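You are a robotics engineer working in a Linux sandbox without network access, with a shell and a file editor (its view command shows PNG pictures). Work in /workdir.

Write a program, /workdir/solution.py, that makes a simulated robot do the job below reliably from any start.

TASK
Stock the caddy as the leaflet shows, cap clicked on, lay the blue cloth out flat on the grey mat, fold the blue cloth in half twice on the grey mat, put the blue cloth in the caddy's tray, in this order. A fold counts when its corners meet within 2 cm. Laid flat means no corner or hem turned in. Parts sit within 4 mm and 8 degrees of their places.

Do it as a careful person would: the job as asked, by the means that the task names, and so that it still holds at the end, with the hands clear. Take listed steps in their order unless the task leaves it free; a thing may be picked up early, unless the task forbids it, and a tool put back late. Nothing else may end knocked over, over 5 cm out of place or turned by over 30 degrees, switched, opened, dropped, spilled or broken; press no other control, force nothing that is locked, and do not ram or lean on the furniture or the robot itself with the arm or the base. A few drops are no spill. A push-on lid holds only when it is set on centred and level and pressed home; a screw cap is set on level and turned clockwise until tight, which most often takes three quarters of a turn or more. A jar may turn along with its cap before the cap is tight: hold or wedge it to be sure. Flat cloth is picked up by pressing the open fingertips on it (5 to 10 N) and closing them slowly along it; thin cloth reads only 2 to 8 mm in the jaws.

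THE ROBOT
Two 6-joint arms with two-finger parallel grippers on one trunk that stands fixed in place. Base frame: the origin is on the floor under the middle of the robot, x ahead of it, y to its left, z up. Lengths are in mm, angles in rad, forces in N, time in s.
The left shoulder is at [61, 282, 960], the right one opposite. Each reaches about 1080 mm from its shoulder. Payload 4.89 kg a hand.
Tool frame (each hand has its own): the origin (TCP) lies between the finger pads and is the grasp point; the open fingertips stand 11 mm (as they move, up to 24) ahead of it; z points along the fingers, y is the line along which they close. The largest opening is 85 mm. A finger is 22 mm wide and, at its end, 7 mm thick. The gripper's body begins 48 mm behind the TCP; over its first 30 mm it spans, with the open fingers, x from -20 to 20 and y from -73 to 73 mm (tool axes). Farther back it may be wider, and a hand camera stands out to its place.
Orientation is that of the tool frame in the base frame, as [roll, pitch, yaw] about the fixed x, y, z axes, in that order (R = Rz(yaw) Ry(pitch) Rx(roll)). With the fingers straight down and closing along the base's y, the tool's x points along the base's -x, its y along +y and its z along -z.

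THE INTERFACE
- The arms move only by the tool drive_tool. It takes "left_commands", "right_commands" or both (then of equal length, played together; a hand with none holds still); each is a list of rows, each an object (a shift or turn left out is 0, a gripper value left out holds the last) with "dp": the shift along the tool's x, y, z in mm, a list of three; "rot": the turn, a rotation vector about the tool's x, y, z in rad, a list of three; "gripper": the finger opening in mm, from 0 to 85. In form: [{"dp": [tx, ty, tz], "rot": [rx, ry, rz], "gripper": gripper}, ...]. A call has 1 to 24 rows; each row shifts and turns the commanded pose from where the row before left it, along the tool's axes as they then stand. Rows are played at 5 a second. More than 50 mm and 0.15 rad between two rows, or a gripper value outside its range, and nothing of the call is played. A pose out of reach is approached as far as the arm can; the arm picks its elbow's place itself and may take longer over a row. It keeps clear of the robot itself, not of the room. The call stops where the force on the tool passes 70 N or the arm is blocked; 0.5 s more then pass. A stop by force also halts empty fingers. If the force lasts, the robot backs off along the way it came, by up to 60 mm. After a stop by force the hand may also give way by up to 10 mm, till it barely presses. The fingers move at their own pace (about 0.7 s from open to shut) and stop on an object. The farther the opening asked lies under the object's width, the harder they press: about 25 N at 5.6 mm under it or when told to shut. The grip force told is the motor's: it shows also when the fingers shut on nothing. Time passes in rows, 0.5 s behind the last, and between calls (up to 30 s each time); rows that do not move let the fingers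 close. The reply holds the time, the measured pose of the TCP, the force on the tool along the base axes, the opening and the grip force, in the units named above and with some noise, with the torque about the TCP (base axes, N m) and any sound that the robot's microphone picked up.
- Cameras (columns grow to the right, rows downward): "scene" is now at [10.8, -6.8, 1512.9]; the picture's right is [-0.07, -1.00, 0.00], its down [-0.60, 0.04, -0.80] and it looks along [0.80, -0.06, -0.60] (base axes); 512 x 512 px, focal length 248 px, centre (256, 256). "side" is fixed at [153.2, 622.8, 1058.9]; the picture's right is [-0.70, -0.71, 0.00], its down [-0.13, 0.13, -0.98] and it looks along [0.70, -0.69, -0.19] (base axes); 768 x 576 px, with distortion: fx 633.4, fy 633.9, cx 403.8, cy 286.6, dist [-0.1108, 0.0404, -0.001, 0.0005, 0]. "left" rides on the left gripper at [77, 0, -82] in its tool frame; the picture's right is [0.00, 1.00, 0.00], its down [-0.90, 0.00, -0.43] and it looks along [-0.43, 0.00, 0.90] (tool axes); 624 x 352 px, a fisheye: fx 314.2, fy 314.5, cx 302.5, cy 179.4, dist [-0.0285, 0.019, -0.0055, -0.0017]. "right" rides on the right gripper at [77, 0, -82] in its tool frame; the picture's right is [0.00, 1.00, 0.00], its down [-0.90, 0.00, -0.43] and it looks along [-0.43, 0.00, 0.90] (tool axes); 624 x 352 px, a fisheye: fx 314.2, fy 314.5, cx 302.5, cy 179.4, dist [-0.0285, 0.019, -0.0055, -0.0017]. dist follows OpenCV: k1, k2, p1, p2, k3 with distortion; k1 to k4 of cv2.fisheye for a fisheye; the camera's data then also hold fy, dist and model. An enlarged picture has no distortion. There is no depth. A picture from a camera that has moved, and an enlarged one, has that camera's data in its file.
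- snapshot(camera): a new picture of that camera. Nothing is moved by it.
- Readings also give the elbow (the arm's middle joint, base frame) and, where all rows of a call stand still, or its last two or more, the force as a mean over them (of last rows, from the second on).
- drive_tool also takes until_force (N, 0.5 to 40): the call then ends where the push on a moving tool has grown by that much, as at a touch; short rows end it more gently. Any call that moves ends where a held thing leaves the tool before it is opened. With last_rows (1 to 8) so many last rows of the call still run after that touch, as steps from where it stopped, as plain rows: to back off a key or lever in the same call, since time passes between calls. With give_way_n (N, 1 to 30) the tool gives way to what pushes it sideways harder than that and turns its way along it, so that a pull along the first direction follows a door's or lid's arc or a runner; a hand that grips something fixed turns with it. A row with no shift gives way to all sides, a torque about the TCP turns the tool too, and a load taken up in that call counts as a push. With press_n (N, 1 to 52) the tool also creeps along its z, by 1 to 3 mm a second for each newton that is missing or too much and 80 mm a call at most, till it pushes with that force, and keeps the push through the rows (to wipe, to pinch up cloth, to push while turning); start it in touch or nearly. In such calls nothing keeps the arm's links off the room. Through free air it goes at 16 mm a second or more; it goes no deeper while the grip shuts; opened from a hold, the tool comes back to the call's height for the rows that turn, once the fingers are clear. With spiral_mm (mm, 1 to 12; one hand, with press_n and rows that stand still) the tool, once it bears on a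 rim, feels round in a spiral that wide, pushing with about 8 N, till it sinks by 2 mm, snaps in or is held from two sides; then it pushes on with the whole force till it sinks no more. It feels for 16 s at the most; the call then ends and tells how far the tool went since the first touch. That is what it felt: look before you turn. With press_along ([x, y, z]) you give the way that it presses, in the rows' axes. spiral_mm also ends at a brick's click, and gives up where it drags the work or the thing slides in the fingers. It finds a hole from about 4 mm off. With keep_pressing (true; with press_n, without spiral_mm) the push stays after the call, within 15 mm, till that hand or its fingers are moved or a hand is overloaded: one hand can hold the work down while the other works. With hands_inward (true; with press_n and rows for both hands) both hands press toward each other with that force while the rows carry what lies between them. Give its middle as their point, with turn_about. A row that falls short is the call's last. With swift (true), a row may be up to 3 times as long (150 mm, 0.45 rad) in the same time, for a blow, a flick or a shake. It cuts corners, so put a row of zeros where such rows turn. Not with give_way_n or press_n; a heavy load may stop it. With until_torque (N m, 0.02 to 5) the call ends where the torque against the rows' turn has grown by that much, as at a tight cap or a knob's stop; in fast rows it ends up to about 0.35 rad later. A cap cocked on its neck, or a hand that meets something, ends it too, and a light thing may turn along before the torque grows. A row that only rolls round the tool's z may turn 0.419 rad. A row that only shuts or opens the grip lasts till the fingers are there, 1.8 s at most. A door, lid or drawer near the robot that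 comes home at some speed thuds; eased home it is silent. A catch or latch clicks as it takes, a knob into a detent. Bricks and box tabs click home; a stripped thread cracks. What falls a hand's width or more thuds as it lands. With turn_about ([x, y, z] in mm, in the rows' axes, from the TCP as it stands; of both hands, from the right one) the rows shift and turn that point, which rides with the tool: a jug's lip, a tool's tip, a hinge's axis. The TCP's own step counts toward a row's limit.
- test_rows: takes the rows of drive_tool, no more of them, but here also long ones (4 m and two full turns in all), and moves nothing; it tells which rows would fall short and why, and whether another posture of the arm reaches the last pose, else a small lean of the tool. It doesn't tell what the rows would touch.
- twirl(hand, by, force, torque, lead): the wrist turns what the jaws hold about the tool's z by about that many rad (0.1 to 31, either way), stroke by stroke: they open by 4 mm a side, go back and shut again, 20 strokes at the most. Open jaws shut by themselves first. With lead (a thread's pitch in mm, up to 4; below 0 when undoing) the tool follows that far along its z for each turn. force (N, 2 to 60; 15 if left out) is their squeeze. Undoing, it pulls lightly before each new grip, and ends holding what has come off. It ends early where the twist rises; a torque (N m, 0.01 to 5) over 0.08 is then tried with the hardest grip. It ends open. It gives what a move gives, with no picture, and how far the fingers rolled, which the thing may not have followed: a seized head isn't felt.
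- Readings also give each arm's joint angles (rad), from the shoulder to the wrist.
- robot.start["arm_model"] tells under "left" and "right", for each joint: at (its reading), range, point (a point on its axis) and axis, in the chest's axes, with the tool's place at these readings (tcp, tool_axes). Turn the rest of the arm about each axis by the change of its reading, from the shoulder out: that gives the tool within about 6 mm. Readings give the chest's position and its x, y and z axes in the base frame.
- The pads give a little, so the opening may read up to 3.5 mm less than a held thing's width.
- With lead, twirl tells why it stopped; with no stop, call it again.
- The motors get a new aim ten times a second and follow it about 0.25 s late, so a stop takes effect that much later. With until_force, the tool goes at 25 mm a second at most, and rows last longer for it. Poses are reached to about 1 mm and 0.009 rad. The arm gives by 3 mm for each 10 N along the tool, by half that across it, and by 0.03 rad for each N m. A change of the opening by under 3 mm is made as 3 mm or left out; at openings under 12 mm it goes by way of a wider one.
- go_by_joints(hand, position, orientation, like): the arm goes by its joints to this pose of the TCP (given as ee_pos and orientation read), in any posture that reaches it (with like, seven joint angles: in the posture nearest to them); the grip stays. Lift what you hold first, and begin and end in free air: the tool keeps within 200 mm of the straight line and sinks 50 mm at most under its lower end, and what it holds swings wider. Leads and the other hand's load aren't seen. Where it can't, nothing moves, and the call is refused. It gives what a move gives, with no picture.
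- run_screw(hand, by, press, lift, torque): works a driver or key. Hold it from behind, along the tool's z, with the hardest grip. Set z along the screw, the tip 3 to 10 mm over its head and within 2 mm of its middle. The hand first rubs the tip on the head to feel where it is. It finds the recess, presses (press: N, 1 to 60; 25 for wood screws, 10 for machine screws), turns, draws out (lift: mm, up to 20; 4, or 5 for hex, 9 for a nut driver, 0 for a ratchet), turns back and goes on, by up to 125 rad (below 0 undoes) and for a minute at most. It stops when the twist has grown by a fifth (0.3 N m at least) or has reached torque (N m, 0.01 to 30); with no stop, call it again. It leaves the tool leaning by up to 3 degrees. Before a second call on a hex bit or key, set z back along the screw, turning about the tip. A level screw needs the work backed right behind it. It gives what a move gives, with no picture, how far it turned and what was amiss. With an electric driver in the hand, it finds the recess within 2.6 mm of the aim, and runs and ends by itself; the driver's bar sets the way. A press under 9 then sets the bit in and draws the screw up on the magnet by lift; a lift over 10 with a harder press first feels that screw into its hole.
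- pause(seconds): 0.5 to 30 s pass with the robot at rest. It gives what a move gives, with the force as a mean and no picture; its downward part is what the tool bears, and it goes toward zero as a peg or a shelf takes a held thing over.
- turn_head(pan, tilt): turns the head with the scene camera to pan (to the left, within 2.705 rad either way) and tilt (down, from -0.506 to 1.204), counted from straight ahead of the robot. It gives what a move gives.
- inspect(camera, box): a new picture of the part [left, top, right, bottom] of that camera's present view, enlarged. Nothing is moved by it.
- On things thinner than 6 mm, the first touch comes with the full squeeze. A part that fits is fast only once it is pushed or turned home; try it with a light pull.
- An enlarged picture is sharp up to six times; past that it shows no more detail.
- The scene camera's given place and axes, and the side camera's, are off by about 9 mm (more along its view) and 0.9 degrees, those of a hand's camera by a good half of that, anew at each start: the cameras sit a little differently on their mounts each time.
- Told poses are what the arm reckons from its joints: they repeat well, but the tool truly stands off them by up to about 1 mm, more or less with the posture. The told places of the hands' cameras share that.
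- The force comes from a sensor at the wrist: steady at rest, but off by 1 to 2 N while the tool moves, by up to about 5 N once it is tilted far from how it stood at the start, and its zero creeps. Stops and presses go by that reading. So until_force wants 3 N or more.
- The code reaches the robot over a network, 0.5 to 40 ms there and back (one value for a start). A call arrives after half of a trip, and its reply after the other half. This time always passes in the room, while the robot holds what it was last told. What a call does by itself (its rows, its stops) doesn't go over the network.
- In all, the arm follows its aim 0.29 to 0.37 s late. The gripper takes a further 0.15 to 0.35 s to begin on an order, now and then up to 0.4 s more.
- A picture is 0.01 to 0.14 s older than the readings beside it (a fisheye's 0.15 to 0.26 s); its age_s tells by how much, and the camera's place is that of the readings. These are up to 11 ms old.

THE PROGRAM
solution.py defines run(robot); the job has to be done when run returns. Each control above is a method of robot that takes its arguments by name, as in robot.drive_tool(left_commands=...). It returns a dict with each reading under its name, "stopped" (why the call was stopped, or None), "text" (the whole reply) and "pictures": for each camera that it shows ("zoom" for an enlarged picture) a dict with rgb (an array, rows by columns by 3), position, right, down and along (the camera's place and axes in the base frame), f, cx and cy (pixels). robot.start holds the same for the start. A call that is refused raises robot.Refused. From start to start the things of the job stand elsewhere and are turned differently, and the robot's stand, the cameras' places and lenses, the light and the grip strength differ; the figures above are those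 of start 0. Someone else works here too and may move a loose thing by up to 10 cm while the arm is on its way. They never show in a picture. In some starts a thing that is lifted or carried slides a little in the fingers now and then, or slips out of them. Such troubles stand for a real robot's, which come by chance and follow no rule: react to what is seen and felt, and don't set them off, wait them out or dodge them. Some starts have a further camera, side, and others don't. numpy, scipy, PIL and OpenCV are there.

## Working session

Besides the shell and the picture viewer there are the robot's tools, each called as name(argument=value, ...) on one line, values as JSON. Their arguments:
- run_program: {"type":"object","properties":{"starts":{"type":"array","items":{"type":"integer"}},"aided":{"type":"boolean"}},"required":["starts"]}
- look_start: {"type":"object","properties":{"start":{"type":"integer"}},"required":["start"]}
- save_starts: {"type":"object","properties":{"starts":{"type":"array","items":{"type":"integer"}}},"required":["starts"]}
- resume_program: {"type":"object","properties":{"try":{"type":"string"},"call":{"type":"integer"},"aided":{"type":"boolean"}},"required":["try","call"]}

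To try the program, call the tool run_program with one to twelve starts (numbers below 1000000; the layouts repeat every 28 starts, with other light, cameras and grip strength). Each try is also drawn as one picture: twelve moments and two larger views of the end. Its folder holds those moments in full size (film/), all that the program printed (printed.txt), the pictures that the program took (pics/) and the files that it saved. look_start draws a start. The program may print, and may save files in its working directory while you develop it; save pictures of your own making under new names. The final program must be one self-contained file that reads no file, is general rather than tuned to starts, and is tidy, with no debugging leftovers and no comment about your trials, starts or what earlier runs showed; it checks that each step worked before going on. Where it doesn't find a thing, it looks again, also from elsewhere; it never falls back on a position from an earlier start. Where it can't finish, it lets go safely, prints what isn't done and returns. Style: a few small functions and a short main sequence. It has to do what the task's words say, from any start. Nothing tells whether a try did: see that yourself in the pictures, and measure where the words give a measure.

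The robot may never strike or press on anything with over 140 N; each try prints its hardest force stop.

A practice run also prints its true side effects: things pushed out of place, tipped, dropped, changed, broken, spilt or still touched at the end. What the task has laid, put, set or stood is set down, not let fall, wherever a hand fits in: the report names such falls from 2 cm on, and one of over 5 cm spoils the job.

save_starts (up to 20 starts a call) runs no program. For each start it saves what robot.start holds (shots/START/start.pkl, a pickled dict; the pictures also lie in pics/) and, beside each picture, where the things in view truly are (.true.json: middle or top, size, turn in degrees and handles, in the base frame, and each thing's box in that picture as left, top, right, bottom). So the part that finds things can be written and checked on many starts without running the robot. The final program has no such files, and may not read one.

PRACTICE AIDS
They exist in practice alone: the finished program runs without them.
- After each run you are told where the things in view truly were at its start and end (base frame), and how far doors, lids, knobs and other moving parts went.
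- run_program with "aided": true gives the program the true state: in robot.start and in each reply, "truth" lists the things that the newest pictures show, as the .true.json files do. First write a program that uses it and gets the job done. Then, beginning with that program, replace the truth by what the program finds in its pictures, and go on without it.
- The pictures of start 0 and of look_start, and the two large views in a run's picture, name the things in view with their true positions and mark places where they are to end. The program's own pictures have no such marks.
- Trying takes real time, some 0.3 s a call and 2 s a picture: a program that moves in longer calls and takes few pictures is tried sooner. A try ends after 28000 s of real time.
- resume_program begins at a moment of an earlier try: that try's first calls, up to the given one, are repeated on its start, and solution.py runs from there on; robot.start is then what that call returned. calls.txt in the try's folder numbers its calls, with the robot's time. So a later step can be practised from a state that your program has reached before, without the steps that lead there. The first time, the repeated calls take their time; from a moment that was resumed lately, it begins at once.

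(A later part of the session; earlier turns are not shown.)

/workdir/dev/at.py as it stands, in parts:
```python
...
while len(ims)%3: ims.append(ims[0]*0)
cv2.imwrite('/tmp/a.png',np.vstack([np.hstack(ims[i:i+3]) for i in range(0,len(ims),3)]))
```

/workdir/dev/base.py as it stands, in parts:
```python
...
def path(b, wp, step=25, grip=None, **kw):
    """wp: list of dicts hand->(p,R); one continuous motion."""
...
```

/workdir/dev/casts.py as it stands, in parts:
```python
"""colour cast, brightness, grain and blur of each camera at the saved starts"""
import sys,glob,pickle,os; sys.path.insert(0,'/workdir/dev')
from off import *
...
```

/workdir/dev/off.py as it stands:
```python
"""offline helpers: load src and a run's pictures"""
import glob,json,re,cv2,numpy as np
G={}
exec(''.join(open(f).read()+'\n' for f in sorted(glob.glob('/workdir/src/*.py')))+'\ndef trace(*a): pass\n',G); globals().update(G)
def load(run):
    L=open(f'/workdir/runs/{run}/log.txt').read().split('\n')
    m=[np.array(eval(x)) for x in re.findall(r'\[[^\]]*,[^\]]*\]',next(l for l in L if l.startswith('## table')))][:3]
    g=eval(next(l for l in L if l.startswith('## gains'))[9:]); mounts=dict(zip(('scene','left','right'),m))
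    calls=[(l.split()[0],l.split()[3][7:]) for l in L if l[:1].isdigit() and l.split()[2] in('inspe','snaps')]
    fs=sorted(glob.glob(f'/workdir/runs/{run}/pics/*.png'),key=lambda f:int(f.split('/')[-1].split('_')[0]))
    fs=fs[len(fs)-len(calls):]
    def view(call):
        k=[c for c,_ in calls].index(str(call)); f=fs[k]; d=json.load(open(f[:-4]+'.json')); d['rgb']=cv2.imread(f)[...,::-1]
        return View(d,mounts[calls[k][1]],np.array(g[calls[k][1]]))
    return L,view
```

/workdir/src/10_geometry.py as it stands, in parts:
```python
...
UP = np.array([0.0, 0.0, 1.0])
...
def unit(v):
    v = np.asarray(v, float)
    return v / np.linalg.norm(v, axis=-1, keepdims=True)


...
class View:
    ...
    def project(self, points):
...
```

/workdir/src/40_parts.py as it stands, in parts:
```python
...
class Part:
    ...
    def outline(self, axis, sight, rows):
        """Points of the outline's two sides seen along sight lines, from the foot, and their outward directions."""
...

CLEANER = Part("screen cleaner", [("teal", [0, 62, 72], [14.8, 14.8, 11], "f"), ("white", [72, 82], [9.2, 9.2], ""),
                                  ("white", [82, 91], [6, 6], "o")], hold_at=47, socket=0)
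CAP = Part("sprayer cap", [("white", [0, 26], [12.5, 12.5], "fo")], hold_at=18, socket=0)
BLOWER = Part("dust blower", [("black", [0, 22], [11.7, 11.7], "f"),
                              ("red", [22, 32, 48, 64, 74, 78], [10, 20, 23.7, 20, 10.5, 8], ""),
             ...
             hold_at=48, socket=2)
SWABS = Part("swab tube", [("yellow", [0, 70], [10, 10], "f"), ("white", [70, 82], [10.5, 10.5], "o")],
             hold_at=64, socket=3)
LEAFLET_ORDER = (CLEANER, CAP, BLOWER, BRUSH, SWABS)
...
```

```bash
cd /workdir; for s in 404 410; do echo == $s; grep "^## " runs/089_start$s/log.txt | awk '/socket lens/{f=1} f' | grep -v "spot swab" | head -24 | cut -c1-150; done; echo; grep -h "^## home" runs/08[0789]_*/log.txt | awk '{n=$3" "$4; v[n]=v[n]" "$NF} END{for(k in v) print k, v[k]}' | python3 -c "
import sys,numpy as np
for l in sys.stdin:
    p=l.split(); x=np.sort(np.array(p[2:],float)); print(p[:2],len(x),x[:12],np.median(x))"
```

```text
== 404
## socket lens brush [ 776.5  -372.62  740.26] 0.885
## spot lens brush ([785.85 -30.33 740.26], [0. 0. 1.]) 0.695
## grasp right lens brush [785.85 -30.33 796.26] 1.571 [-0.  0. -1.]
## slide lens brush -2.000 0.876
## slide lens brush 0.000 0.934
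## slide lens brush -2.000 0.918
## slide lens brush 0.000 0.912
## follow ([ 776.   -372.62  740.26], 0.007) 0.682 0.763
## gap 0.100
## home lens brush [ -0.25 -11.     0.  ] 0.354
## caddy ([ 776.58 -371.88  740.26], 0.004) 0.886
## spot lens brush ([880.33 274.87 740.26], [0. 0. 1.]) 0.227
## spot lens brush ([1008.66  -97.49  747.26], [0.26 0.97 0.  ]) 0.375
## spot lens brush ([ 924.54 -415.98  751.26], [ 0.91 -0.41  0.  ]) 0.779
## caddy ([ 776.58 -372.38  740.26], 0.007) 0.877
## spot lens brush ([878.83 274.62 740.26], [0. 0. 1.]) 0.247
## spot lens brush ([1010.16  -93.49  747.26], [0.26 0.97 0.  ]) 0.376
## spot lens brush ([ 924.54 -415.98  751.26], [ 0.91 -0.41  0.  ]) 0.775
## caddy ([ 777.08 -372.38  740.26], 0.007) 0.876
## spot lens brush ([878.83 274.62 740.26], [0. 0. 1.]) 0.249
## spot lens brush ([1010.16  -93.49  747.26], [0.26 0.97 0.  ]) 0.376
## spot lens brush ([ 924.54 -415.98  751.26], [ 0.91 -0.41  0.  ]) 0.778
## caddy ([ 776.58 -372.38  740.26], 0.007) 0.875
## spot lens brush ([881.08 274.87 740.26], [0. 0. 1.]) 0.230
== 410
## socket lens brush [ 776.26 -372.18  740.94] 0.863
## spot lens brush ([787.65 -29.35 740.94], [0. 0. 1.]) 0.655
## grasp right lens brush [787.65 -29.35 796.94] 1.571 [-0.  0. -1.]
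## slide lens brush -1.000 0.908
## slide lens brush -1.000 0.902
## slide lens brush -1.000 0.899
## slide lens brush -1.000 0.892
## follow ([ 776.26 -371.68  740.94], 0.011) 0.685 0.767
## gap 0.100
## home lens brush [  0.25 -11.     0.  ] 0.367
## caddy ([ 776.14 -372.12  740.94], 0.007) 0.862
## spot lens brush ([988.6  375.31 747.94], [-0.98 -0.18  0.  ]) 0.301
## spot lens brush ([1017.64 -110.37  740.94], [0. 0. 1.]) 0.328
## spot lens brush ([ 924.6  -414.22  751.94], [ 0.91 -0.41  0.  ]) 0.753
## caddy ([ 776.14 -372.62  740.94], 0.011) 0.862
## spot lens brush ([994.36 419.45 747.94], [-0.78 -0.63  0.  ]) 0.315
## spot lens brush ([1017.64 -110.37  740.94], [0. 0. 1.]) 0.328
## spot lens brush ([ 924.6  -414.47  751.94], [ 0.91 -0.41  0.  ]) 0.754
## caddy ([ 776.14 -372.62  740.94], 0.011) 0.863
## spot lens brush ([1045.89   96.88  740.94], [0. 0. 1.]) 0.197
## spot lens brush ([1017.64 -110.37  740.94], [0. 0. 1.]) 0.327
## spot lens brush ([ 924.6  -414.47  751.94], [ 0.91 -0.41  0.  ]) 0.748
## caddy ([ 776.14 -372.62  740.94], 0.011) 0.861
## spot lens brush ([994.36 419.45 747.94], [-0.78 -0.63  0.  ]) 0.317

['sprayer', 'cap'] 86 [0.755 0.782 0.798 0.799 0.8   0.801 0.802 0.806 0.806 0.807 0.815 0.818] 0.84
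['swab', 'tube'] 78 [0.121 0.452 0.468 0.471 0.474 0.475 0.476 0.478 0.479 0.48  0.485 0.486] 0.512
['dust', 'blower'] 83 [0.261 0.283 0.316 0.324 0.324 0.331 0.334 0.337 0.345 0.346 0.348 0.349] 0.414
['screen', 'cleaner'] 47 [0.447 0.479 0.483 0.488 0.488 0.49  0.493 0.494 0.496 0.501 0.502 0.505] 0.522
['lens', 'brush'] 83 [0.261 0.28  0.288 0.295 0.298 0.302 0.306 0.307 0.317 0.317 0.319 0.328] 0.376
```

```bash
cd /workdir; cat src/70_seecloth.py src/78_flat.py
```

```text
# ---------------------------------------------------------------- seeing the cloth

CLOTH_SIDE = 295.0
Corner = namedtuple("Corner", "p inward angle index")


def cloth_outline(view, centre, reach):
    """The cloth's outline on the table, counterclockwise, as points 2 mm apart; None if it doesn't show."""
    points = grid(centre + UP * 2, reach, 1.0)
    mask = ~opened(~largest(opened(painted("blue", view.sample(points)) > 0.5, 3)), 7)
    if mask.sum() < 400:
        return None
    ring = max(cv2.findContours(mask.astype(np.uint8), cv2.RETR_EXTERNAL, cv2.CHAIN_APPROX_NONE)[0], key=len)[:, 0]
    ring = ndimage.gaussian_filter1d(points[ring[:, 1], ring[:, 0]], 1.5, axis=0, mode="wrap") - UP * 2
    ring = ring[::1 if area_of(ring) > 0 else -1]
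    run = np.r_[0, np.cumsum(np.linalg.norm(np.diff(ring, axis=0), axis=1))]
    return np.column_stack([np.interp(np.arange(0, run[-1], 2.0), run, values) for values in ring.T])


def cloth_along(view, centre, direction, half):
    """How much of a strip through a point is cloth, for each mm along a direction."""
    points = centre + UP * 2 + grid(0 * UP, half, 1.0) @ turn(UP * angle_of(direction)).T
    return np.mean(painted("blue", view.sample(points)) > 0.5, 1)


def area_of(outline):
    return np.cross(outline, np.roll(outline, -1, 0))[:, 2].sum() / 2


def corners_of(outline, widest=2.2, arm=14):
    """The places where an outline turns sharply outward."""
    before, after = (unit(np.roll(outline, k, 0) - outline + 1e-9) for k in (arm, -arm))
    angles = np.arctan2(np.cross(after, before)[:, 2], np.sum(after * before, 1)) % (2 * np.pi)
    sharp = (angles == ndimage.minimum_filter1d(angles, 2 * arm + 1, mode="wrap")) & (angles < widest)
    return [Corner(outline[i], unit(before[i] + after[i]), angles[i], i) for i in np.flatnonzero(sharp)]


def see_cloth(rig, room, hands=HANDS):
    """The cloth's whole outline, seen from the head with the free hands out of the way."""
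    def look_at(centre):
        rest(rig, *hands)
        outline = cloth_outline(rig.look("scene", at=grid(centre, 270, 270)), centre, 270)
        if outline is not None:
            room.cloth = at_height((outline.min(0) + outline.max(0)) / 2, room.level)
        return outline if outline is not None and abs(outline - centre).max() < 262 else None

    for _ in range(2):
        outline = look_at(room.cloth)
        if outline is not None:
            return outline
    for view, patch, reach in sightings(rig, room, room.cloth):
        outline = cloth_outline(view, patch, reach)
        if outline is not None:
            look_at(outline.mean(0))
            outline = look_at(room.cloth)
        if outline is not None:
            return outline
    raise Trouble("the cloth is not found")


def free_hems(outline, corner):
    """The whole hems that an outline shows next to a point, the likeliest first; each is a corner for either hand."""
    hems = []
    corners = corners_of(outline, 2.45) if corner is not None else []
    for a in corners:
        for b in corners:
            length, off = np.linalg.norm(b.p - a.p), min(np.linalg.norm(c.p - corner) for c in (a, b))
            if 0.75 < length / CLOTH_SIDE < 1.08 and off < 45:
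                between_them = np.roll(outline, -a.index, 0)[:(b.index - a.index) % len(outline)]
                bulge = np.cross(between_them - a.p, unit(b.p - a.p))[:, 2]
                fault = max(bulge.max(), -0.5 * bulge.min()) + 0.3 * abs(length - CLOTH_SIDE) + \
                    25 * (abs(a.angle - np.pi / 2) + abs(b.angle - np.pi / 2))
                trace("hem", a.p[:2], b.p[:2], length, a.angle, b.angle, bulge.min(), bulge.max(), fault)
                hems.append((fault, {"right": a, "left": b}))
    return [hem for fault, hem in sorted(hems, key=lambda hem: hem[0]) if fault < 75]


def quad_of(outline, direction):
    """The four-sided figure that fits an outline: its corners, and for each how far the outline strays from it there.
    They come as far left, near left, near right and far right, looking in a direction, or to the right of it along a strip."""
    box = cv2.boxPoints(cv2.minAreaRect(outline[:, :2].astype(np.float32)))
    quad = np.array([at_height(p, outline[0, 2]) for p in box])
    quad = quad[::1 if area_of(quad) > 0 else -1]
    quad = np.roll(quad, -np.argmax(unit(quad - np.roll(quad, -1, 0)) @ heading(direction)), 0)
    quad = np.roll(quad, int(sides_of(quad)[0] < 0.65 * sides_of(quad)[1]), 0)
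    for _ in range(2):
        hems = unit(np.roll(quad, -1, 0) - quad)
        depth = np.cross(hems[:, None], outline - quad[:, None])[..., 2]
        nearest = np.argmin(depth, 0)
        lines = [cv2.fitLine(outline[nearest == k, :2].astype(np.float32), cv2.DIST_L1, 0, 0.01, 0.01)[:, 0]
                 if np.sum(nearest == k) > 9 else np.r_[hems[k, :2], quad[k, :2]] for k in range(4)]
        for k, (a, b) in enumerate(zip(np.roll(lines, 1, 0), lines)):
            quad[k, :2] = a[2:] + a[:2] * np.linalg.lstsq(np.c_[a[:2], -b[:2]], b[2:] - a[2:], rcond=None)[0][0]
    distances = np.linalg.norm(outline - quad[:, None], axis=-1)
    strays = [max(distances[k].min(), abs(depth.min(0))[np.argmin(distances, 0) == k].max(initial=0)) for k in range(4)]
    return quad, np.array(strays)


def sides_of(quad):
    return np.linalg.norm(np.roll(quad, -1, 0) - quad, axis=1)


def axes_of(quad):
    """The directions ahead and to the left in a four-sided figure."""
    ahead = unit(quad[0] - quad[1] + quad[3] - quad[2])
    return ahead, np.cross(UP, ahead)


def past_edge(room, p):
    """How far a point lies in from the table's edge."""
    return (p - room.edge.centre) @ heading(room.edge.angle)


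def deviation(rig, room, layers):
    """How far, seen from above, the cloth is at each corner from the rectangle that so many layers make; and those corners."""
    rest(rig, "left")
    rig.move("right", *rig.over("right", camera_over("right", room.cloth, 530 - 35 * layers, [0.0]), room.level + 250), grip=85)
    rig.drive({"right": [{}]})
    outline = cloth_outline(rig.look("right", at=grid(room.cloth, 200, 200)), room.cloth, 200)
    if outline is None:
        return np.full(4, np.inf), None
    quad, strays = quad_of(outline, room.edge.angle)
    trace("gaps", layers, area_of(outline) * layers / CLOTH_SIDE ** 2, sides_of(quad), strays)
    sides = [CLOTH_SIDE / (2 if layers == 4 else 1), CLOTH_SIDE / min(layers, 2)] * 2
    return np.maximum(0.7 * abs(sides_of(quad) - sides), strays), quad


def on_mat(room, points):
    return abs((points - room.mat.centre) @ turn(UP * room.mat.angle))[:, :2].max() < MAT_SIDE / 2 - 3
# ---------------------------------------------------------------- laying the cloth flat

def shift_of(view, corner):
    """How far a corner of the cloth lies from where it was seen, by a close view; None if it is no longer there."""
    outline = cloth_outline(view, corner.p, 60)
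    if outline is None:
        return None
    near = outline[np.linalg.norm(outline - corner.p, axis=1) < 25]
    depth = (near - corner.p) @ corner.inward
    trace("corner", corner.p[:2], len(near) and near[np.argmin(depth)] - corner.p)
    if not len(near) or depth.min() < -20:
        return None
    return near[depth < depth.min() + 1].mean(0) - corner.p


def pinch_corners(rig, room, corners, pinches):
    """Pinches the cloth with both hands, if a close look shows that the corners next to them have not moved."""
    views = hover(rig, room, pinches)
    shifts = {hand: views and shift_of(views[hand], corner) for hand, corner in corners.items()}
    if any(shift is None for shift in shifts.values()):
        return False
    return pinch_up(rig, room, {hand: pinch._replace(p=pinch.p + np.clip(shifts.get(hand, 0), -4, 4)) for hand, pinch in pinches.items()})


def hem_grips(outline, reach=130):
    """The outline's tips, the likeliest true corner first, each with two points just inside the edge that runs
    from it: one next to it and one further on."""
    hull, middle = cv2.convexHull(outline[:, :2].astype(np.float32)), outline.mean(0)
    grips = []
    for tip in corners_of(outline, 2.6):
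        for way in (1, -1):
            ring = np.roll(outline, -tip.index, 0)[::way]
            far = np.argmax(np.linalg.norm(ring - tip.p, axis=1) > reach)
            if 8 < far < len(ring) - 9:
                points = [ring[k] + 12 * np.cross(UP, way * unit(ring[k + 8] - ring[k - 8])) for k in (11, far)]
                fault = 40 * tip.angle - np.linalg.norm(tip.p - middle) + np.mean([within(hull, p) for p in ring[:far + 8]])
                grips.append((fault, tip, *points, way))
    return [grip[1:] for grip in sorted(grips, key=lambda grip: grip[0])]


def stretch(rig, most):
    """Draws the hands apart till the cloth is taut between them."""
    way = unit(tip_of(rig, "left") - tip_of(rig, "right")) * (most - span_of(rig)) / 2
    rig.follow({hand: Pose(rig.pose(hand).p + SIDE[hand] * way, rig.pose(hand).R) for hand in HANDS}, step=1.8, until_force=3)
    trace("stretch", span_of(rig), most)
    rig.drive({hand: [shift_row(rig, hand, -1.5 * SIDE[hand] * unit(way))] for hand in HANDS})


def draw_out(rig, pinches, swing, stops, sway):
    """Lifts the pinched cloth, turns it by an angle, stretches it and lays it down along stops, the hands
    keeping a part of their sway; tells whether they still hold it."""
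    if not lift(rig, HANDS, 170):
        return False
    start, end = at_height(tip_of(rig, "left") + tip_of(rig, "right"), 2 * stops[0][2]) / 2, stops[0]
    way = [turned(rig, pinches, start + t * (end - start) + 25 * UP, t * swing, 1 + t * (sway - 1)) for t in (0.25, 0.5, 0.75, 1)]
    if not sweep(rig, *way):
        return False
    stretch(rig, CLOTH_SIDE - 28)
    return sweep(rig, *(turned(rig, way[-1], p) for p in stops))


def bring_back(rig, room, outline):
    """Picks the cloth up with whichever hand gets at it, and lets it down on the mat."""
    middle = outline.mean(0)
    for p in [middle, *(middle + 0.7 * (outline[::20] - middle))]:
        for hand in HANDS if p[1] > 0 else HANDS[::-1]:
            pinches = {hand: Pinch(p, 0.0)}
            if within(outline[:, :2].astype(np.float32), p) > 12 and pinch_pose(room, hand, pinches[hand]):
                if hover(rig, room, pinches) and pinch_up(rig, room, pinches):
                    lift(rig, [hand], CLOTH_SIDE)
                return give_up(rig, room, [hand])


def open_out(rig, room, outline):
    """Lifts the cloth by a corner and by one of its hems, so that the other hem hangs free, and lays it down with
    that hem to one side. Returns where the corner was laid, or None."""
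    for tip, corner, edge, way in hem_grips(outline):
        left, right = sorted((corner, edge), key=lambda p: -p[1])
        hand, angle = "left" if corner is left else "right", angle_of(left - right) - np.pi / 2
        yaws = {h: np.clip(OUTWARD[h] + angle, -2.6, 2.6) for h in HANDS}
        pinches = {h: Pinch(p, yaws[h], 0.4 * heading(yaws[h])) for h, p in zip(HANDS, (left, right))}
        if all(pinch_pose(room, *item) for item in pinches.items()) and \
                all(np.linalg.norm(tip.p - p) > 45 for p in room.tried):
            break
    else:
        room.tried = []
        return bring_back(rig, room, outline)
    room.tried.append(tip.p)
    if pinch_corners(rig, room, {hand: tip}, pinches):
        final, away = room.mat.angle - SIDE[hand] * 0.12, way * SIDE[hand] < 0
        travel = heading(final) * (1 if away else -1)
        room.cloth = placed(room.mat, (-45, 38, 0))
        stops = laying_way(room, room.cloth + 115 * travel, travel, CLOTH_SIDE - 20, None if away else 50)
        if draw_out(rig, pinches, final - angle, stops, 1):
            room.tried, laid = [], at_height(tip_of(rig, hand), room.level)
            release(rig, room, HANDS, 26 * travel)
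            return laid + 26 * travel + turn(UP * (final - angle)) @ (tip.p - corner)
    return give_up(rig, room, HANDS)


def corner_pinches(hem):
    """Pinches next to a hem's corners, their ridges along it; where one hand stands behind the other, both lean ahead."""
    along = unit(hem["left"].p - hem["right"].p)
    yaws = {hand: OUTWARD[hand] + wrap(angle_of(along) - np.pi / 2) for hand in HANDS}
    return {hand: Pinch(corner.p - 18 * SIDE[hand] * along + 24 * np.cross(UP, along),
                        yaws[hand] if abs(yaws[hand]) < 2.3 else wrap(yaws[hand] + np.pi), 0.5 * along[0] * along)
            for hand, corner in hem.items()}


def spread(rig, room, hem):
    """Lifts the cloth by the corners of a hem and draws it over the table's edge onto the mat, that hem leading."""
    pinches = corner_pinches(hem)
    if pinch_corners(rig, room, hem, pinches):
        travel, swing = heading(room.mat.angle), wrap(room.mat.angle + np.pi / 2 - angle_of(hem["left"].p - hem["right"].p))
        room.cloth = placed(room.mat, (-36, 26, 0))
        if draw_out(rig, pinches, swing, laying_way(room, room.cloth + travel * (CLOTH_SIDE / 2 - 48), travel, CLOTH_SIDE - 40), 0):
            return release(rig, room, HANDS, 38 * travel)
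    give_up(rig, room, HANDS)


def lay_over(rig, room):
    """Takes the open cloth by its near hem and draws it over the table's edge onto the mat, the other side up."""
    taken = take_at_edge(rig, room, 1)
    if taken is None:
        return False
    tips, ahead, room.cloth = taken[1], heading(room.edge.angle), placed(room.mat, (-36, 26, 0))
    middle = (tips["left"] + tips["right"]) / 2
    way = laying_way(room, room.cloth + (CLOTH_SIDE / 2 - 22) * ahead, ahead, CLOTH_SIDE - 20, landing=[(0, 5)])
    way = [({hand: p + tip - middle for hand, tip in tips.items()}, ahead, 0.12) for p in way]
    return lay_hem(rig, room, peeled(tips, ahead, CLOTH_SIDE) + way)


def brush_corner(rig, room, quad, k):
    """Brushes a dog-ear outward, with the fingertips just over the cloth."""
    hand, outward = HANDS[k // 2], unit(quad[k] - quad.mean(0))
    pinches = {hand: Pinch(quad[k] - 48 * outward, OUTWARD[hand])}
    if pinch_pose(room, hand, Pinch(quad[k], OUTWARD[hand]), 0) and hover(rig, room, pinches):
        if touch_down(rig, room, pinches, 0, 3):
            rig.drive({hand: [shift_row(rig, hand, 3.5 * UP), {}, {}]})
            rig.drive({hand: [shift_row(rig, hand, 3.4 * outward)] * 17})
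        lift_off(rig, room, [hand])


def lies_flat(rig, room, allowed):
    """Tells whether the cloth lies square on the mat, once its dog-ears have been brushed out."""
    errors, quad = deviation(rig, room, 1)
    if 6.5 < errors.max() < 18:
        for k in np.flatnonzero(errors > 6.5):
            rest(rig, HANDS[1 - k // 2])
            brush_corner(rig, room, quad, k)
        errors, quad = deviation(rig, room, 1)
    return errors.max() < allowed and on_mat(room, quad)


def open_hems(outline, quad, strays):
    """The hems of a cloth that lies open, the one with the neatest corners first; of equal ones, a side hem."""
    corners = []
    for p in quad:
        inward = unit(quad.mean(0) - p)
        depth = (outline - p) @ inward
        corners.append(Corner(outline[depth < depth.min() + 1].mean(0), inward, np.pi / 2, np.argmin(depth)))
    faults = np.maximum(strays, 5) + np.roll(np.maximum(strays, 5), -1) + 3 * unit(np.roll(quad, -1, 0) - quad)[:, 1]
    return [{"right": corners[k], "left": corners[(k + 1) % 4]} for k in np.argsort(faults)]


def within_reach(room, hem):
    return (unit(hem["left"].p - hem["right"].p)[1] > -0.35
            and all(pinch_pose(room, *item) for item in corner_pinches(hem).items()))


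def lay_flat(rig, room):
    """Works on the cloth till it lies open and square on the mat, with no corner or hem turned in.
    Where a move has changed nothing, another is tried."""
    laid, last, stuck, allowed = None, 0, 0, 7
    for _ in range(18):
        outline = see_cloth(rig, room)
        quad, strays = quad_of(outline, room.edge.angle)
        trace("state", area_of(outline) / CLOTH_SIDE ** 2, sides_of(quad), strays)
        is_open = area_of(outline) > 0.8 * CLOTH_SIDE ** 2
        stuck, last = (stuck + 1) * int(abs(quad - last).max() < 6), quad
        if is_open and not stuck and sides_of(quad)[1] > 0.93 * CLOTH_SIDE and strays[1:3].max() < 16:
            if lay_over(rig, room):
                if lies_flat(rig, room, allowed):
                    return
                last, allowed = 0, allowed + 0.7
            continue
        hems = open_hems(outline, quad, strays) if is_open else free_hems(outline, laid)
        hems = [hem for hem in hems if within_reach(room, hem)][max(stuck - 1, 0):]
        laid = spread(rig, room, hems[0]) if hems else open_out(rig, room, outline)
    raise Trouble("the cloth doesn't lie flat")
```

```bash
cd /workdir; cat src/75_cloth.py src/77_edge.py; for s in 409 411; do echo == $s; grep "^## " runs/089_start$s/log.txt | awk '/## state/{f=1} f' | cut -c1-170 | head -70; done
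```

```text
# ---------------------------------------------------------------- handling the cloth

# A pinch is a point for the fingertips, a yaw and a sway (the level direction and angle by which the fingers
# are swung). The cloth's ridge between the jaws runs along heading(yaw).
Pinch = namedtuple("Pinch", "p yaw sway", defaults=[0 * UP])
OUTWARD = {hand: -SIDE[hand] * np.pi / 2 for hand in HANDS}     # yaws of hands side by side, with their cameras apart


def tips_at(pinch, opening=0, lean=0.0, sway=0 * UP):
    R = turn(np.cross(pinch.sway + sway, UP)) @ facing_down(pinch.yaw, lean)
    return Pose(pinch.p + UP * (abs(R[2, :2]) @ [11, opening / 2 + 7]) - tip_ahead(opening) * R[:, 2], R)


def pinch_pose(room, hand, pinch, opening=30):
    """The hand's pose with its fingertips on the table at a pinch; None if that is out of reach or hemmed in."""
    for lean in sorted(np.linspace(-0.4, 0.4, 9), key=abs):
        pose = tips_at(pinch._replace(p=at_height(pinch.p, room.level_at(pinch.p))), opening, lean)
        if slack(hand, raised(pose, 70)) > 3:
            free = past_edge(room, pinch.p) > 16 and clearance(pose, opening, room.balls() + room.walls) > 3
            return pose if free and abs(pinch.yaw) < 2.65 else None
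    return None


def carrying_pose(hand, pinch):
    """The hand's pose with its fingertips at a pinch in the air, leaning outward as far as the reach needs."""
    outward = unit(at_height(pinch.p - [60, 420 * SIDE[hand], 0], 0))
    poses = [tips_at(pinch, sway=lean * outward) for lean in np.arange(0, 1.0, 0.05)]
    return next((pose for pose in poses if slack(hand, pose) > 8), poses[-1])


def tip_of(rig, hand):
    pose = rig.pose(hand)
    return pose.p + tip_ahead(0) * pose.R[:, 2]


def span_of(rig):
    return np.linalg.norm((tip_of(rig, "left") - tip_of(rig, "right"))[:2])


def turned(rig, pinches, middle, swing=0.0, sway=1.0):
    """Pinches as far apart as the hands now are, round a new middle, turned by an angle and with part of their sway."""
    R, half = turn(UP * swing), at_height(tip_of(rig, "left") - tip_of(rig, "right"), 0) / 2
    return {hand: Pinch(middle + SIDE[hand] * R @ half, pinch.yaw + swing, sway * R @ pinch.sway) for hand, pinch in pinches.items()}


def shift_row(rig, hand, shift, **more):
    return {"dp": (rig.pose(hand).R.T @ shift).tolist(), **more}


def lift(rig, hands, height, step=20):
    """Takes hands straight up, as far as they reach."""
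    poses = {hand: raised(rig.pose(hand), height) for hand in hands}
    for hand, pose in poses.items():
        if slack(hand, pose) < 8:
            poses[hand] = carrying_pose(hand, Pinch(tip_of(rig, hand) + UP * height, yaw_of(pose.R)))
    return rig.follow(poses, step=step)


def hover(rig, room, pinches):
    """Brings the hands over their pinches; returns what each hand's camera sees round its pinch, or None."""
    poses = {hand: pinch_pose(room, hand, pinch) for hand, pinch in pinches.items()}
    if None in poses.values():
        return None
    ways = {hand: rig.over(hand, raised(pose, 70), room.level + HOVER) for hand, pose in poses.items()}
    if not rig.follow(*({hand: way[min(k, len(way) - 1)] for hand, way in ways.items()} for k in range(3)), grip=70, step=48):
        return None
    rig.drive({hand: [{}] for hand in pinches})
    return {hand: rig.look(hand, at=grid(pinch.p, 55, 55)) for hand, pinch in pinches.items()}


def touch_down(rig, room, pinches, opening, force):
    """Sets the fingertips on the cloth at pinches; tells whether they got there."""
    poses = {hand: pinch_pose(room, hand, pinch, opening) for hand, pinch in pinches.items()}
    return (None not in poses.values()
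            and rig.follow({hand: raised(pose, 45) for hand, pose in poses.items()}, grip=opening, exact=True)
            and rig.follow({hand: raised(pose, 6) for hand, pose in poses.items()}, step=12)
            and rig.drive({hand: [{}] * 9 for hand in poses}, press_n=force))


def holds_cloth(rig, *hands):
    return all(1.0 < rig.width(hand) < 16 for hand in hands) and "left the tool" not in str(rig.reading["stopped"])


def pinch_up(rig, room, pinches):
    """Presses the open fingertips on the cloth and closes them slowly, a second time where a hand has missed;
    tells whether both hands hold it."""
    hands = list(pinches)
    for opening in (30, 36):
        if not touch_down(rig, room, {hand: pinches[hand] for hand in hands}, opening, 7):
            return False
        rig.drive({hand: [{"gripper": float(g)} for g in (*range(opening - 6, 4, -6), 0, 0)] for hand in hands}, press_n=7)
        rig.drive({hand: [{}] * 6 for hand in hands}, press_n=2)
        trace("pinch", {hand: (rig.width(hand), rig.squeeze(hand)) for hand in hands})
        firm = 0.93 * max(map(rig.squeeze, HANDS))
        hands = [hand for hand in hands if not holds_cloth(rig, hand) or rig.width(hand) < 1.8 and rig.squeeze(hand) < firm]
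        if not hands:
            return True
    return holds_cloth(rig, *pinches)


def sweep(rig, *stops, step=20, **options):
    """Moves the pinching hands through stops, each a pinch for each hand; tells whether they still hold the cloth."""
    there = rig.follow(*({hand: carrying_pose(hand, pinch) for hand, pinch in stop.items()} for stop in stops),
                       step=step, **options)
    return there and holds_cloth(rig, *stops[0])


def laying_way(room, end, travel, length, brush=None, landing=((1, 18), (14, 4))):
    """The way of a held edge that wipes the hanging hem back, lays the cloth down and drags it on till over an end.
    The hem is wiped over the table's edge, or else brushed along the top for a given way. The edge comes down
    backward, so that the flap outside the jaws is brushed outward."""
    if brush is None:
        back = next(back for back in range(0, 900, 4) if within(room.table, end - travel * back) < -40)
        wipe = (back, length + 15), (back, length - 35)
    else:
        wipe = (length + brush, length + 10), (length, length - 16)
    return [at_height(end - travel * back, room.level + height) for back, height in (*wipe, (30, 36), (0, 26), *landing)]


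def lift_off(rig, room, hands):
    lift(rig, hands, 45, step=15)
    lift(rig, hands, max(5, room.level + HOVER - min(rig.pose(hand).p[2] for hand in hands)), step=30)


def release(rig, room, hands, drag=0 * UP):
    """Opens the hands pressed on the cloth, which smooths out their pinches, drags it taut and takes them up."""
    rig.drive({hand: [{}] * 7 for hand in hands}, press_n=5)
    rig.drive({hand: [shift_row(rig, hand, drag / 9, gripper=opening) for opening in (10, 14, 18, 22, 26, 30, 34, 34, 34)] + [{}] * 2
               for hand in hands}, press_n=5)
    lift_off(rig, room, hands)


def give_up(rig, room, hands):
    """Lets down on the mat whatever of the cloth the hands still hold."""
    holders = [hand for hand in hands if 1.0 < rig.width(hand) < 16]
    trace("pinch", "give up", holders)
    if holders and max(tip_of(rig, hand)[2] for hand in holders) > room.level + 60:
        rest(rig, *(hand for hand in hands if hand not in holders))
        room.cloth = placed(room.mat, (-30, 30, 0))
        way = laying_way(room, room.cloth - [0, 110, 0], -heading(np.pi / 2), 300, 0)
        offsets = {hand: at_height(tip_of(rig, hand) - np.mean([tip_of(rig, h) for h in holders], 0), 0) for hand in holders}
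        sweep(rig, *({hand: Pinch(p + offsets[hand], yaw_of(rig.pose(hand).R), 0.4 * heading(OUTWARD[hand])) for hand in holders}
                     for p in way))
    if holders:
        release(rig, room, holders)
    lift_off(rig, room, [hand for hand in hands if rig.pose(hand).p[2] < room.level + HOVER - 10] or hands)
# ---------------------------------------------------------------- gripping the cloth at the table's edge

OVERHANG = 21.0                                 # of a side that is to be gripped, past the table's edge
INSET = 18.0                                    # of the fingers from a hem's ends
TILT = 1.25                                     # of the fingers from the vertical


def slide(rig, room, pinches, opening, start, end, swing):
    """Presses the fingertips on the cloth and slides it, so that a point goes from a start to an end, turning it."""
    views = hover(rig, room, pinches)
    there = views and all(cloth_along(views[hand], pinch.p, heading(pinch.yaw), 12).min() > 0.9 for hand, pinch in pinches.items())
    if there and touch_down(rig, room, pinches, opening, 4):
        poses = {hand: rig.pose(hand) for hand in pinches}
        turns = [(t, turn(UP * swing * t)) for t in np.linspace(0, 1, 4 + int(6 * abs(swing)))[1:]]
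        rig.follow(*({hand: Pose(start + t * (end - start) + R @ (pose.p - start), R @ pose.R) for hand, pose in poses.items()}
                     for t, R in turns), step=16, press_n=4)
        room.cloth = end + turn(UP * swing) @ (room.cloth - start)
    lift_off(rig, room, list(pinches))


def slide_to_edge(rig, room, quad, layers):
    """Slides the cloth till its near side hangs a little over the table's edge. A single layer can only be pulled."""
    ahead, left = axes_of(quad)
    near, far, angle = quad[1:3].mean(0), quad[::3].mean(0), angle_of(ahead)
    if layers == 1:
        angle = angle_of(quad[1] - quad[2]) - np.pi / 2
        depths = np.where(past_edge(room, quad[1:3]) < -OVERHANG - 6, 200, 46)
        pinches = {hand: Pinch(corner + depth * ahead - 35 * SIDE[hand] * left, OUTWARD[hand] + angle)
                   for hand, corner, depth in zip(HANDS, quad[1:3], depths)}
    elif layers == 2:
        depth = max(46, 20 - past_edge(room, near))
        pinches = {"left": Pinch(near + depth * ahead, angle, 0.25 * ahead), "right": Pinch(far - 40 * ahead, angle + 2.37)}
    else:
        near, pinches = near - 4 * ahead, {"right": Pinch(near + 70 * ahead, angle)}
    end = placed(room.mat, (0, 15 if layers < 4 else -50, 0))
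    end = end - heading(room.edge.angle) * (past_edge(room, end) + OVERHANG)
    slide(rig, room, pinches, 85 * (layers == 4), near, end, wrap(room.edge.angle - angle))


def hem_poses(tips, ahead, tilt, lean, opening=0):
    """The hands' poses with their jaws across the cloth's edge, the fingers swung ahead by a tilt and inward by a lean.
    The rear fingertips stand as far ahead with any opening."""
    axes = {hand: tipped(facing_down(OUTWARD[hand] + angle_of(ahead), lean), tilt, ahead) for hand in tips}
    return {hand: Pose(tips[hand] + opening / 2 * np.cos(tilt) * ahead - tip_ahead(opening) * R[:, 2], R) for hand, R in axes.items()}


def work_jaws(rig, tips, ahead, tilt, lean, openings):
    """Takes the jaws through openings while the rear fingertips keep their places."""
    poses = [hem_poses(tips, ahead, tilt, lean, opening) for opening in openings]
    rig.drive({hand: [{**row_between(a[hand], b[hand]), "gripper": float(opening)}
                      for a, b, opening in zip(poses, poses[1:], openings[1:])] + [{}] * 4 for hand in tips})


def grip_hem(rig, tips, ahead, lean, layers):
    """Takes the overhanging layers by their faces, with one finger of each hand under them; tells whether all hold."""
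    at = hem_poses(tips, ahead, TILT, lean, 68)
    before = {hand: Pose(pose.p - 28 * ahead, pose.R) for hand, pose in at.items()}
    above = {hand: raised(pose, 140) for hand, pose in before.items()}
    if rig.follow(above, before, grip=68, exact=True) and rig.follow(at, step=12, exact=True):
        work_jaws(rig, tips, ahead, TILT, lean, (68, 56, 44, 32, 20, 8, 0))
        trace("pinch", {hand: (rig.width(hand), rig.squeeze(hand)) for hand in tips})
        if all(0.5 + 0.55 * layers < rig.width(hand) < 2.4 + layers for hand in tips):
            return True
        work_jaws(rig, tips, ahead, TILT, lean, (0, 20, 44, 68))
    rig.follow(before, above)
    return False


def take_at_edge(rig, room, layers, lean=0.0):
    """Slides the cloth over the table's edge and grips it there: next to its corners, or a packet in the middle.
    Returns the cloth's corners and the fingertips' places, or None."""
    for least, most in ((12, 30), (12, 33), (10, 42), (10, 42), (10, 42)):
        outline = see_cloth(rig, room)
        quad, _ = quad_of(outline, room.edge.angle)
        overhang = -past_edge(room, quad[1:3])
        trace("pinch overhang", past_edge(room, quad), sides_of(quad))
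        if not 0.76 < layers * area_of(outline) / CLOTH_SIDE ** 2 < 1.3:
            break
        if overhang.min() < least or overhang.max() > most or not on_mat(room, quad[::3]):
            slide_to_edge(rig, room, quad, layers)
            continue
        ahead, left = axes_of(quad)
        points = {"left": quad[1] - INSET * left, "right": quad[2] + INSET * left} if layers < 4 else {"right": quad[1:3].mean(0)}
        tips = {hand: p - (past_edge(room, p) + 4.5) * ahead + 3 * UP for hand, p in points.items()}
        if grip_hem(rig, tips, ahead, lean, layers):
            return quad, tips
    return None


def peeled(tips, ahead, height):
    """The way on which a gripped side is lifted till the cloth hangs from it."""
    return [({hand: tip + height * (0.5 * (1 - np.cos(t * np.pi / 2)) * ahead + t * UP) for hand, tip in tips.items()}, ahead, TILT * (1 - t))
            for t in np.linspace(0, 1, 7)[1:]]


def lay_hem(rig, room, way, lean=0.0):
    """Carries a gripped side along a way (of fingertips' places, headings and tilts) and lets it fall flat at its end;
    tells whether it was held that far."""
    hands = list(way[0][0])
    if not (rig.follow(*(hem_poses(*stop, lean) for stop in way), step=14) and holds_cloth(rig, *hands)):
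        give_up(rig, room, hands)
        return False
    work_jaws(rig, *way[-1], lean, (0, 12, 24, 36, 48)[:3 + len(hands)])
    lift_off(rig, room, hands)
    return True
== 409
## state 0.228 [123.73 105.19 249.67 150.39] [31.19  8.56 15.57 24.46]
## corner [648.12 173.79] [-1.85 -2.    0.  ]
## pinch {'left': (5.2, 3.6), 'right': (2.0, 27.9)}
## pinch give up ['right']
## state 0.227 [ 95.25 158.2  268.02 127.3 ] [25.41 16.06 28.87 12.66]
## corner [817.34 337.44] [-18.87  12.09   0.  ]
## pinch {'left': (1.6, 25.3), 'right': (2.4, 28.3)}
## pinch {'left': (2.4, 28.3)}
## stretch 126.625 267.000
## state 0.789 [278.91 302.81 292.61 197.8 ] [20.24 24.68 12.84 16.35]
## hem [923.7   55.73] [655.23 127.15] 277.803 1.840 1.946 0.000 21.332 42.609
## hem [655.23 127.15] [923.7   55.73] 277.803 1.946 1.840 -0.000 279.490 300.768
## corner [923.7   55.73] [ 0.7  -0.03  0.  ]
## corner [655.23 127.15] [-0.85 -0.59  0.  ]
## pinch {'right': (6.0, 3.1), 'left': (2.0, 29.3)}
## stretch 250.653 267.000
## state 0.737 [273.27 247.36 199.44 301.18] [12.23  7.83 17.22 22.28]
## corner [661.53  64.21] [ 0.15 -1.16  0.  ]
## pinch {'left': (2.0, 28.7), 'right': (2.0, 28.7)}
## stretch 99.531 267.000
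## state 0.655 [298.48 219.18 246.76 208.61] [ 7.91  7.6   4.04 22.5 ]
## hem [659.12 -99.07] [929.29 -34.25] 277.840 1.424 2.393 0.000 41.600 70.972
## hem [929.29 -34.25] [659.12 -99.07] 277.840 2.393 1.424 0.000 207.087 236.459
## corner [659.12 -99.07] [1.58 0.37 0.  ]
## corner [929.29 -34.25] [-0.32 -1.29  0.  ]
## pinch {'right': (2.4, 28.7), 'left': (2.0, 28.1)}
## stretch 253.469 267.000
## state 0.852 [222.71 298.82 292.83 284.94] [10.73 11.17 20.6   7.87]
## corner [ 935.28 -163.17] [-11.67  -6.92   0.  ]
## corner [929.45 111.83] [-12.86  -8.93   0.  ]
## pinch {'right': (2.4, 29.2), 'left': (3.2, 28.7)}
## stretch 247.028 267.000
## state 0.852 [222.4  298.   294.46 288.67] [11.15 10.52 19.63  6.69]
## corner [ 929.81 -168.87] [-6.52 -4.85  0.  ]
## corner [935.35 113.09] [-14.63  -7.99   0.  ]
## pinch {'right': (2.8, 29.1), 'left': (3.2, 28.9)}
## stretch 262.530 267.000
## state 0.839 [227.09 295.9  278.85 291.86] [ 5.39  9.18 18.93  8.1 ]
## pinch give up []
## state 0.838 [227.53 296.13 277.98 291.66] [ 5.06  9.74 18.74  8.2 ]
## pinch give up []
## state 0.839 [227.07 296.05 278.27 291.56] [ 5.25  9.71 18.7   8.49]
## corner [ 931.05 -169.06] [ 1.13 -0.84  0.  ]
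## corner [931.74 125.56] [-15.7   -9.02   0.  ]
## pinch {'right': (7.6, 25.1), 'left': (3.2, 28.9)}
## stretch 266.316 267.000
## state 0.839 [222.94 297.44 284.   290.97] [ 5.23  9.12 19.32 11.23]
## pinch give up []
## state 0.838 [222.92 297.29 283.66 291.26] [ 5.37  9.46 19.36 11.4 ]
## pinch give up []
## state 0.839 [223.   297.45 283.7  291.  ] [ 5.18  8.61 19.32 11.44]
## corner [ 937.58 -167.98] [ 0.27 -0.94  0.  ]
## corner [928.81 129.11] [-9.41 -3.49  0.  ]
## pinch {'right': (2.8, 28.8), 'left': (3.2, 29.1)}
## stretch 266.236 267.000
## state 0.823 [215.02 296.17 279.69 296.2 ] [12.17  9.82 18.78 10.27]
## pinch give up []
## state 0.823 [214.83 296.32 279.9  296.37] [12.51  9.97 18.8  10.18]
## pinch give up []
## state 0.823 [214.58 296.56 280.36 296.44] [11.99  9.84 18.59 10.05]
## corner [ 933.26 -168.15] [ 1.33 -1.01  0.  ]
## corner [918.88 135.09] [-8.59 -6.54  0.  ]
## pinch {'right': (7.6, 8.2), 'left': (2.0, 27.4)}
## stretch 267.518 267.000
## state 0.802 [203.57 299.63 276.43 295.26] [ 5.04  9.31 18.48  9.19]
## pinch give up []
## state 0.801 [203.31 299.6  276.26 294.92] [ 5.56  9.51 18.7   9.57]
## pinch give up []
== 411
## state 0.227 [123.11 105.65 250.29 150.02] [31.25  8.01 16.61 23.15]
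## corner [644.91 172.15] [-1.85 -0.89  0.  ]
## pinch {'left': (2.0, 25.7), 'right': (2.0, 25.8)}
## stretch 182.055 267.000
## state 0.930 [287.75 287.77 286.1  278.29] [ 6.76  1.67 12.74  5.99]
## pinch overhang [288.55   1.03  27.82 312.83] [287.81 287.38 285.84 278.29]
## pinch overhang [262.52 -34.1  -19.16 270.57] [296.63 292.96 289.76 290.27]
## pinch overhang [273.84 -19.78 -20.18 267.76] [294.02 295.77 287.96 283.86]
## pinch {'left': (1.5, 25.8), 'right': (2.0, 25.9)}
## gaps 1 0.987 [293.56 293.87 290.81 293.77] [2.   3.66 2.62 3.05]
## pinch overhang [318.6   25.18  43.1  329.34] [293.95 294.58 286.81 293.86]
## pinch overhang [274.32 -25.48 -30.97 266.78] [299.8  295.11 297.74 294.8 ]
## pinch {'left': (8.0, 18.9), 'right': (2.0, 25.1)}
## pinch overhang [272.4  -27.16 -33.93 261.81] [299.56 290.51 295.81 296.7 ]
## pinch {'left': (2.0, 6.2), 'right': (2.4, 25.5)}
## gaps 2 1.001 [292.87 147.88 300.73 145.53] [3.7  2.66 4.37 3.48]
## pinch overhang [262.03 268.44 119.42 115.29] [293.88 149.12 300.52 146.74]
## pinch overhang [276.38 -21.74 -26.13 283.14] [298.15 148.34 309.27 146.63]
## pinch {'left': (2.4, 26.2), 'right': (2.4, 25.9)}
## gaps 4 1.040 [144.72 152.32 152.87 151.95] [1.99 1.93 4.42 1.3 ]
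## caddy ([ 773.87 -371.54  740.51], 0.007) 0.872
## pinch overhang [284.24 139.63 127.7  284.04] [144.61 151.47 156.34 151.  ]
## pinch overhang [132.75 -10.14 -26.93 132.47] [142.89 149.42 159.43 152.39]
## pinch overhang [133.15  -9.88 -24.7  133.7 ] [143.04 150.58 158.4  152.76]
## pinch overhang [133.49  -9.83 -24.77 133.21] [143.31 149.33 158.03 152.53]
## pinch overhang [132.95  -9.85 -24.83 133.5 ] [142.81 151.66 158.33 152.23]
## state 0.262 [143.47 150.83 158.01 152.3 ] [3.41 2.52 5.07 4.97]
## corner [ 744.39 -175.8 ] [-9.96  5.82  0.  ]
## pinch {'left': (6.9, 8.0), 'right': (2.4, 24.6)}
## stretch 104.445 267.000
## pinch give up ['right']
## state 0.292 [176.57 151.03 163.14 156.26] [ 9.18 24.24  6.57  6.58]
## corner [712.91 -62.04] [ 0.03 -5.49  0.  ]
## pinch {'left': (6.0, 3.6), 'right': (3.6, 26.0)}
## stretch 104.507 267.000
## state 0.249 [146.1  146.57 141.87 158.99] [ 8.87  8.25 11.07  3.21]
## corner [783.54 -91.09] [-16.59   3.41   0.  ]
## pinch {'left': (6.4, 4.6), 'right': (2.4, 24.2)}
## stretch 96.958 267.000
## state 0.315 [179.56 152.17 134.17 247.78] [38.99  7.24  7.12 25.84]
## hem [664.83 -93.24] [791.47 111.18] 240.472 1.767 1.851 0.000 101.869 130.136
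## hem [664.83 -93.24] [751.41 141.94] 250.613 1.767 1.812 0.000 117.082 141.348
## hem [791.47 111.18] [664.83 -93.24] 240.472 1.851 1.767 0.000 87.153 115.420
## hem [751.41 141.94] [664.83 -93.24] 250.613 1.812 1.767 0.000 63.817 88.083
## corner [751.41 141.94] [-7.15 -4.    0.  ]
## pinch {'left': (3.2, 26.0), 'right': (6.4, 19.5)}
## stretch 106.602 267.000
## state 0.308 [242.23 161.44 159.32 142.71] [10.28 13.28  8.37  7.73]
## hem [ 761.45 -164.96] [674.97  95.73] 274.655 1.661 1.525 0.000 100.335 109.822
## hem [ 812.12 -111.62] [674.97  95.73] 248.601 2.246 1.525 -1.796 49.702 81.639
## hem [674.97  95.73] [ 761.45 -164.96] 274.655 1.525 1.661 -0.000 77.351 86.838
## hem [674.97  95.73] [ 812.12 -111.62] 248.601 1.525 2.246 -0.000 113.535 145.472
## corner [674.97  95.73] [3.09 0.29 0.  ]
## pinch {'left': (2.4, 19.0), 'right': (2.8, 25.6)}
## stretch 126.607 267.000
## state 0.312 [238.69 167.92 169.29 140.19] [17.42 24.13 11.44 10.5 ]
## hem [ 780.47 -175.89] [673.36  72.22] 270.240 1.977 1.568 0.000 86.097 103.745
## hem [ 817.39 -124.81] [673.36  72.22] 244.059 2.173 1.568 -10.937 51.164 81.574
## hem [673.36  72.22] [ 780.47 -175.89] 270.240 1.568 1.977 -0.000 96.350 113.998
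## hem [673.36  72.22] [ 817.39 -124.81] 244.059 1.568 2.173 -0.000 124.844 155.254
## corner [673.36  72.22] [-0.77  2.64  0.  ]
## pinch {'left': (2.4, 25.2), 'right': (2.8, 22.0)}
## stretch 119.123 267.000
## state 0.323 [255.38 180.6  164.49 141.  ] [15.71 27.98 14.1   9.94]
## hem [ 765.16 -187.76] [679.79  79.02] 280.108 1.764 1.457 0.000 88.065 100.221
## hem [ 765.16 -187.76] [644.53  52.64] 268.967 1.764 2.341 0.000 103.855 135.767
## hem [ 807.84 -140.17] [679.79  79.02] 253.858 2.170 1.457 -6.993 48.763 78.927
## hem [ 807.84 -140.17] [644.53  52.64] 252.680 2.170 2.341 0.000 59.948 106.879
## hem [821.95 -99.1 ] [679.79  79.02] 227.895 2.263 1.457 -18.360 21.519 61.813
## hem [821.95 -99.1 ] [644.53  52.64] 233.455 2.263 2.341 0.000 42.963 98.002
```

```bash
cd /workdir; cat > /tmp/show2.py <<'E'
import sys; sys.path.insert(0,'/workdir/dev')
from off import *
P={p.name:p for p in LEAFLET_ORDER}; ims=[]
half={'screen cleaner':46.5,'dust blower':56,'lens brush':47,'swab tube':41,'sprayer cap':13}
for run in sys.argv[1:]:
    L,view=load(run); T={}; done=set()
    for i,l in enumerate(L):
        if l.startswith('      T ') and not any(k in l for k in ('caddy','mat','cloth','leaflet')): T[' '.join(l.split()[1:3])]=eval(l[l.index('[['):])
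        if l.startswith('## home'):
            name=' '.join(l.split()[2:4]); part=P[name]
            if name in done or part is CAP: continue
            done.add(name)
            v=view(next(x for x in L[i::-1] if x[:1].isdigit()).split()[0]); foot=np.array(T[name][0])-UP*half[name]
            im=np.nan_to_num(v.rgb).clip(0,255).astype(np.uint8)[...,::-1].copy()
            pts,_=part.outline(UP,unit(foot+UP*part.height/2-v.position)[None],slice(None))
            for p in v.project(foot+pts.reshape(-1,3)): cv2.circle(im,p.round().astype(int),2,(0,255,0),-1)
            s=400/max(im.shape); im=cv2.resize(im,None,fx=s,fy=s,interpolation=cv2.INTER_AREA); c=np.zeros((400,400,3),np.uint8); c[:im.shape[0],:im.shape[1]]=im
            cv2.putText(c,run[-3:]+l[l.index('['):],(5,15),0,0.5,(0,255,255),1); ims.append(c)
    while len(ims)%4: ims.append(ims[0]*0)
cv2.imwrite('/tmp/a.png',np.vstack([np.hstack(ims[i:i+4]) for i in range(0,len(ims),4)]))
E
python3 /tmp/show2.py 089_start404 089_start410 089_start407
```

```text
(no output)
```

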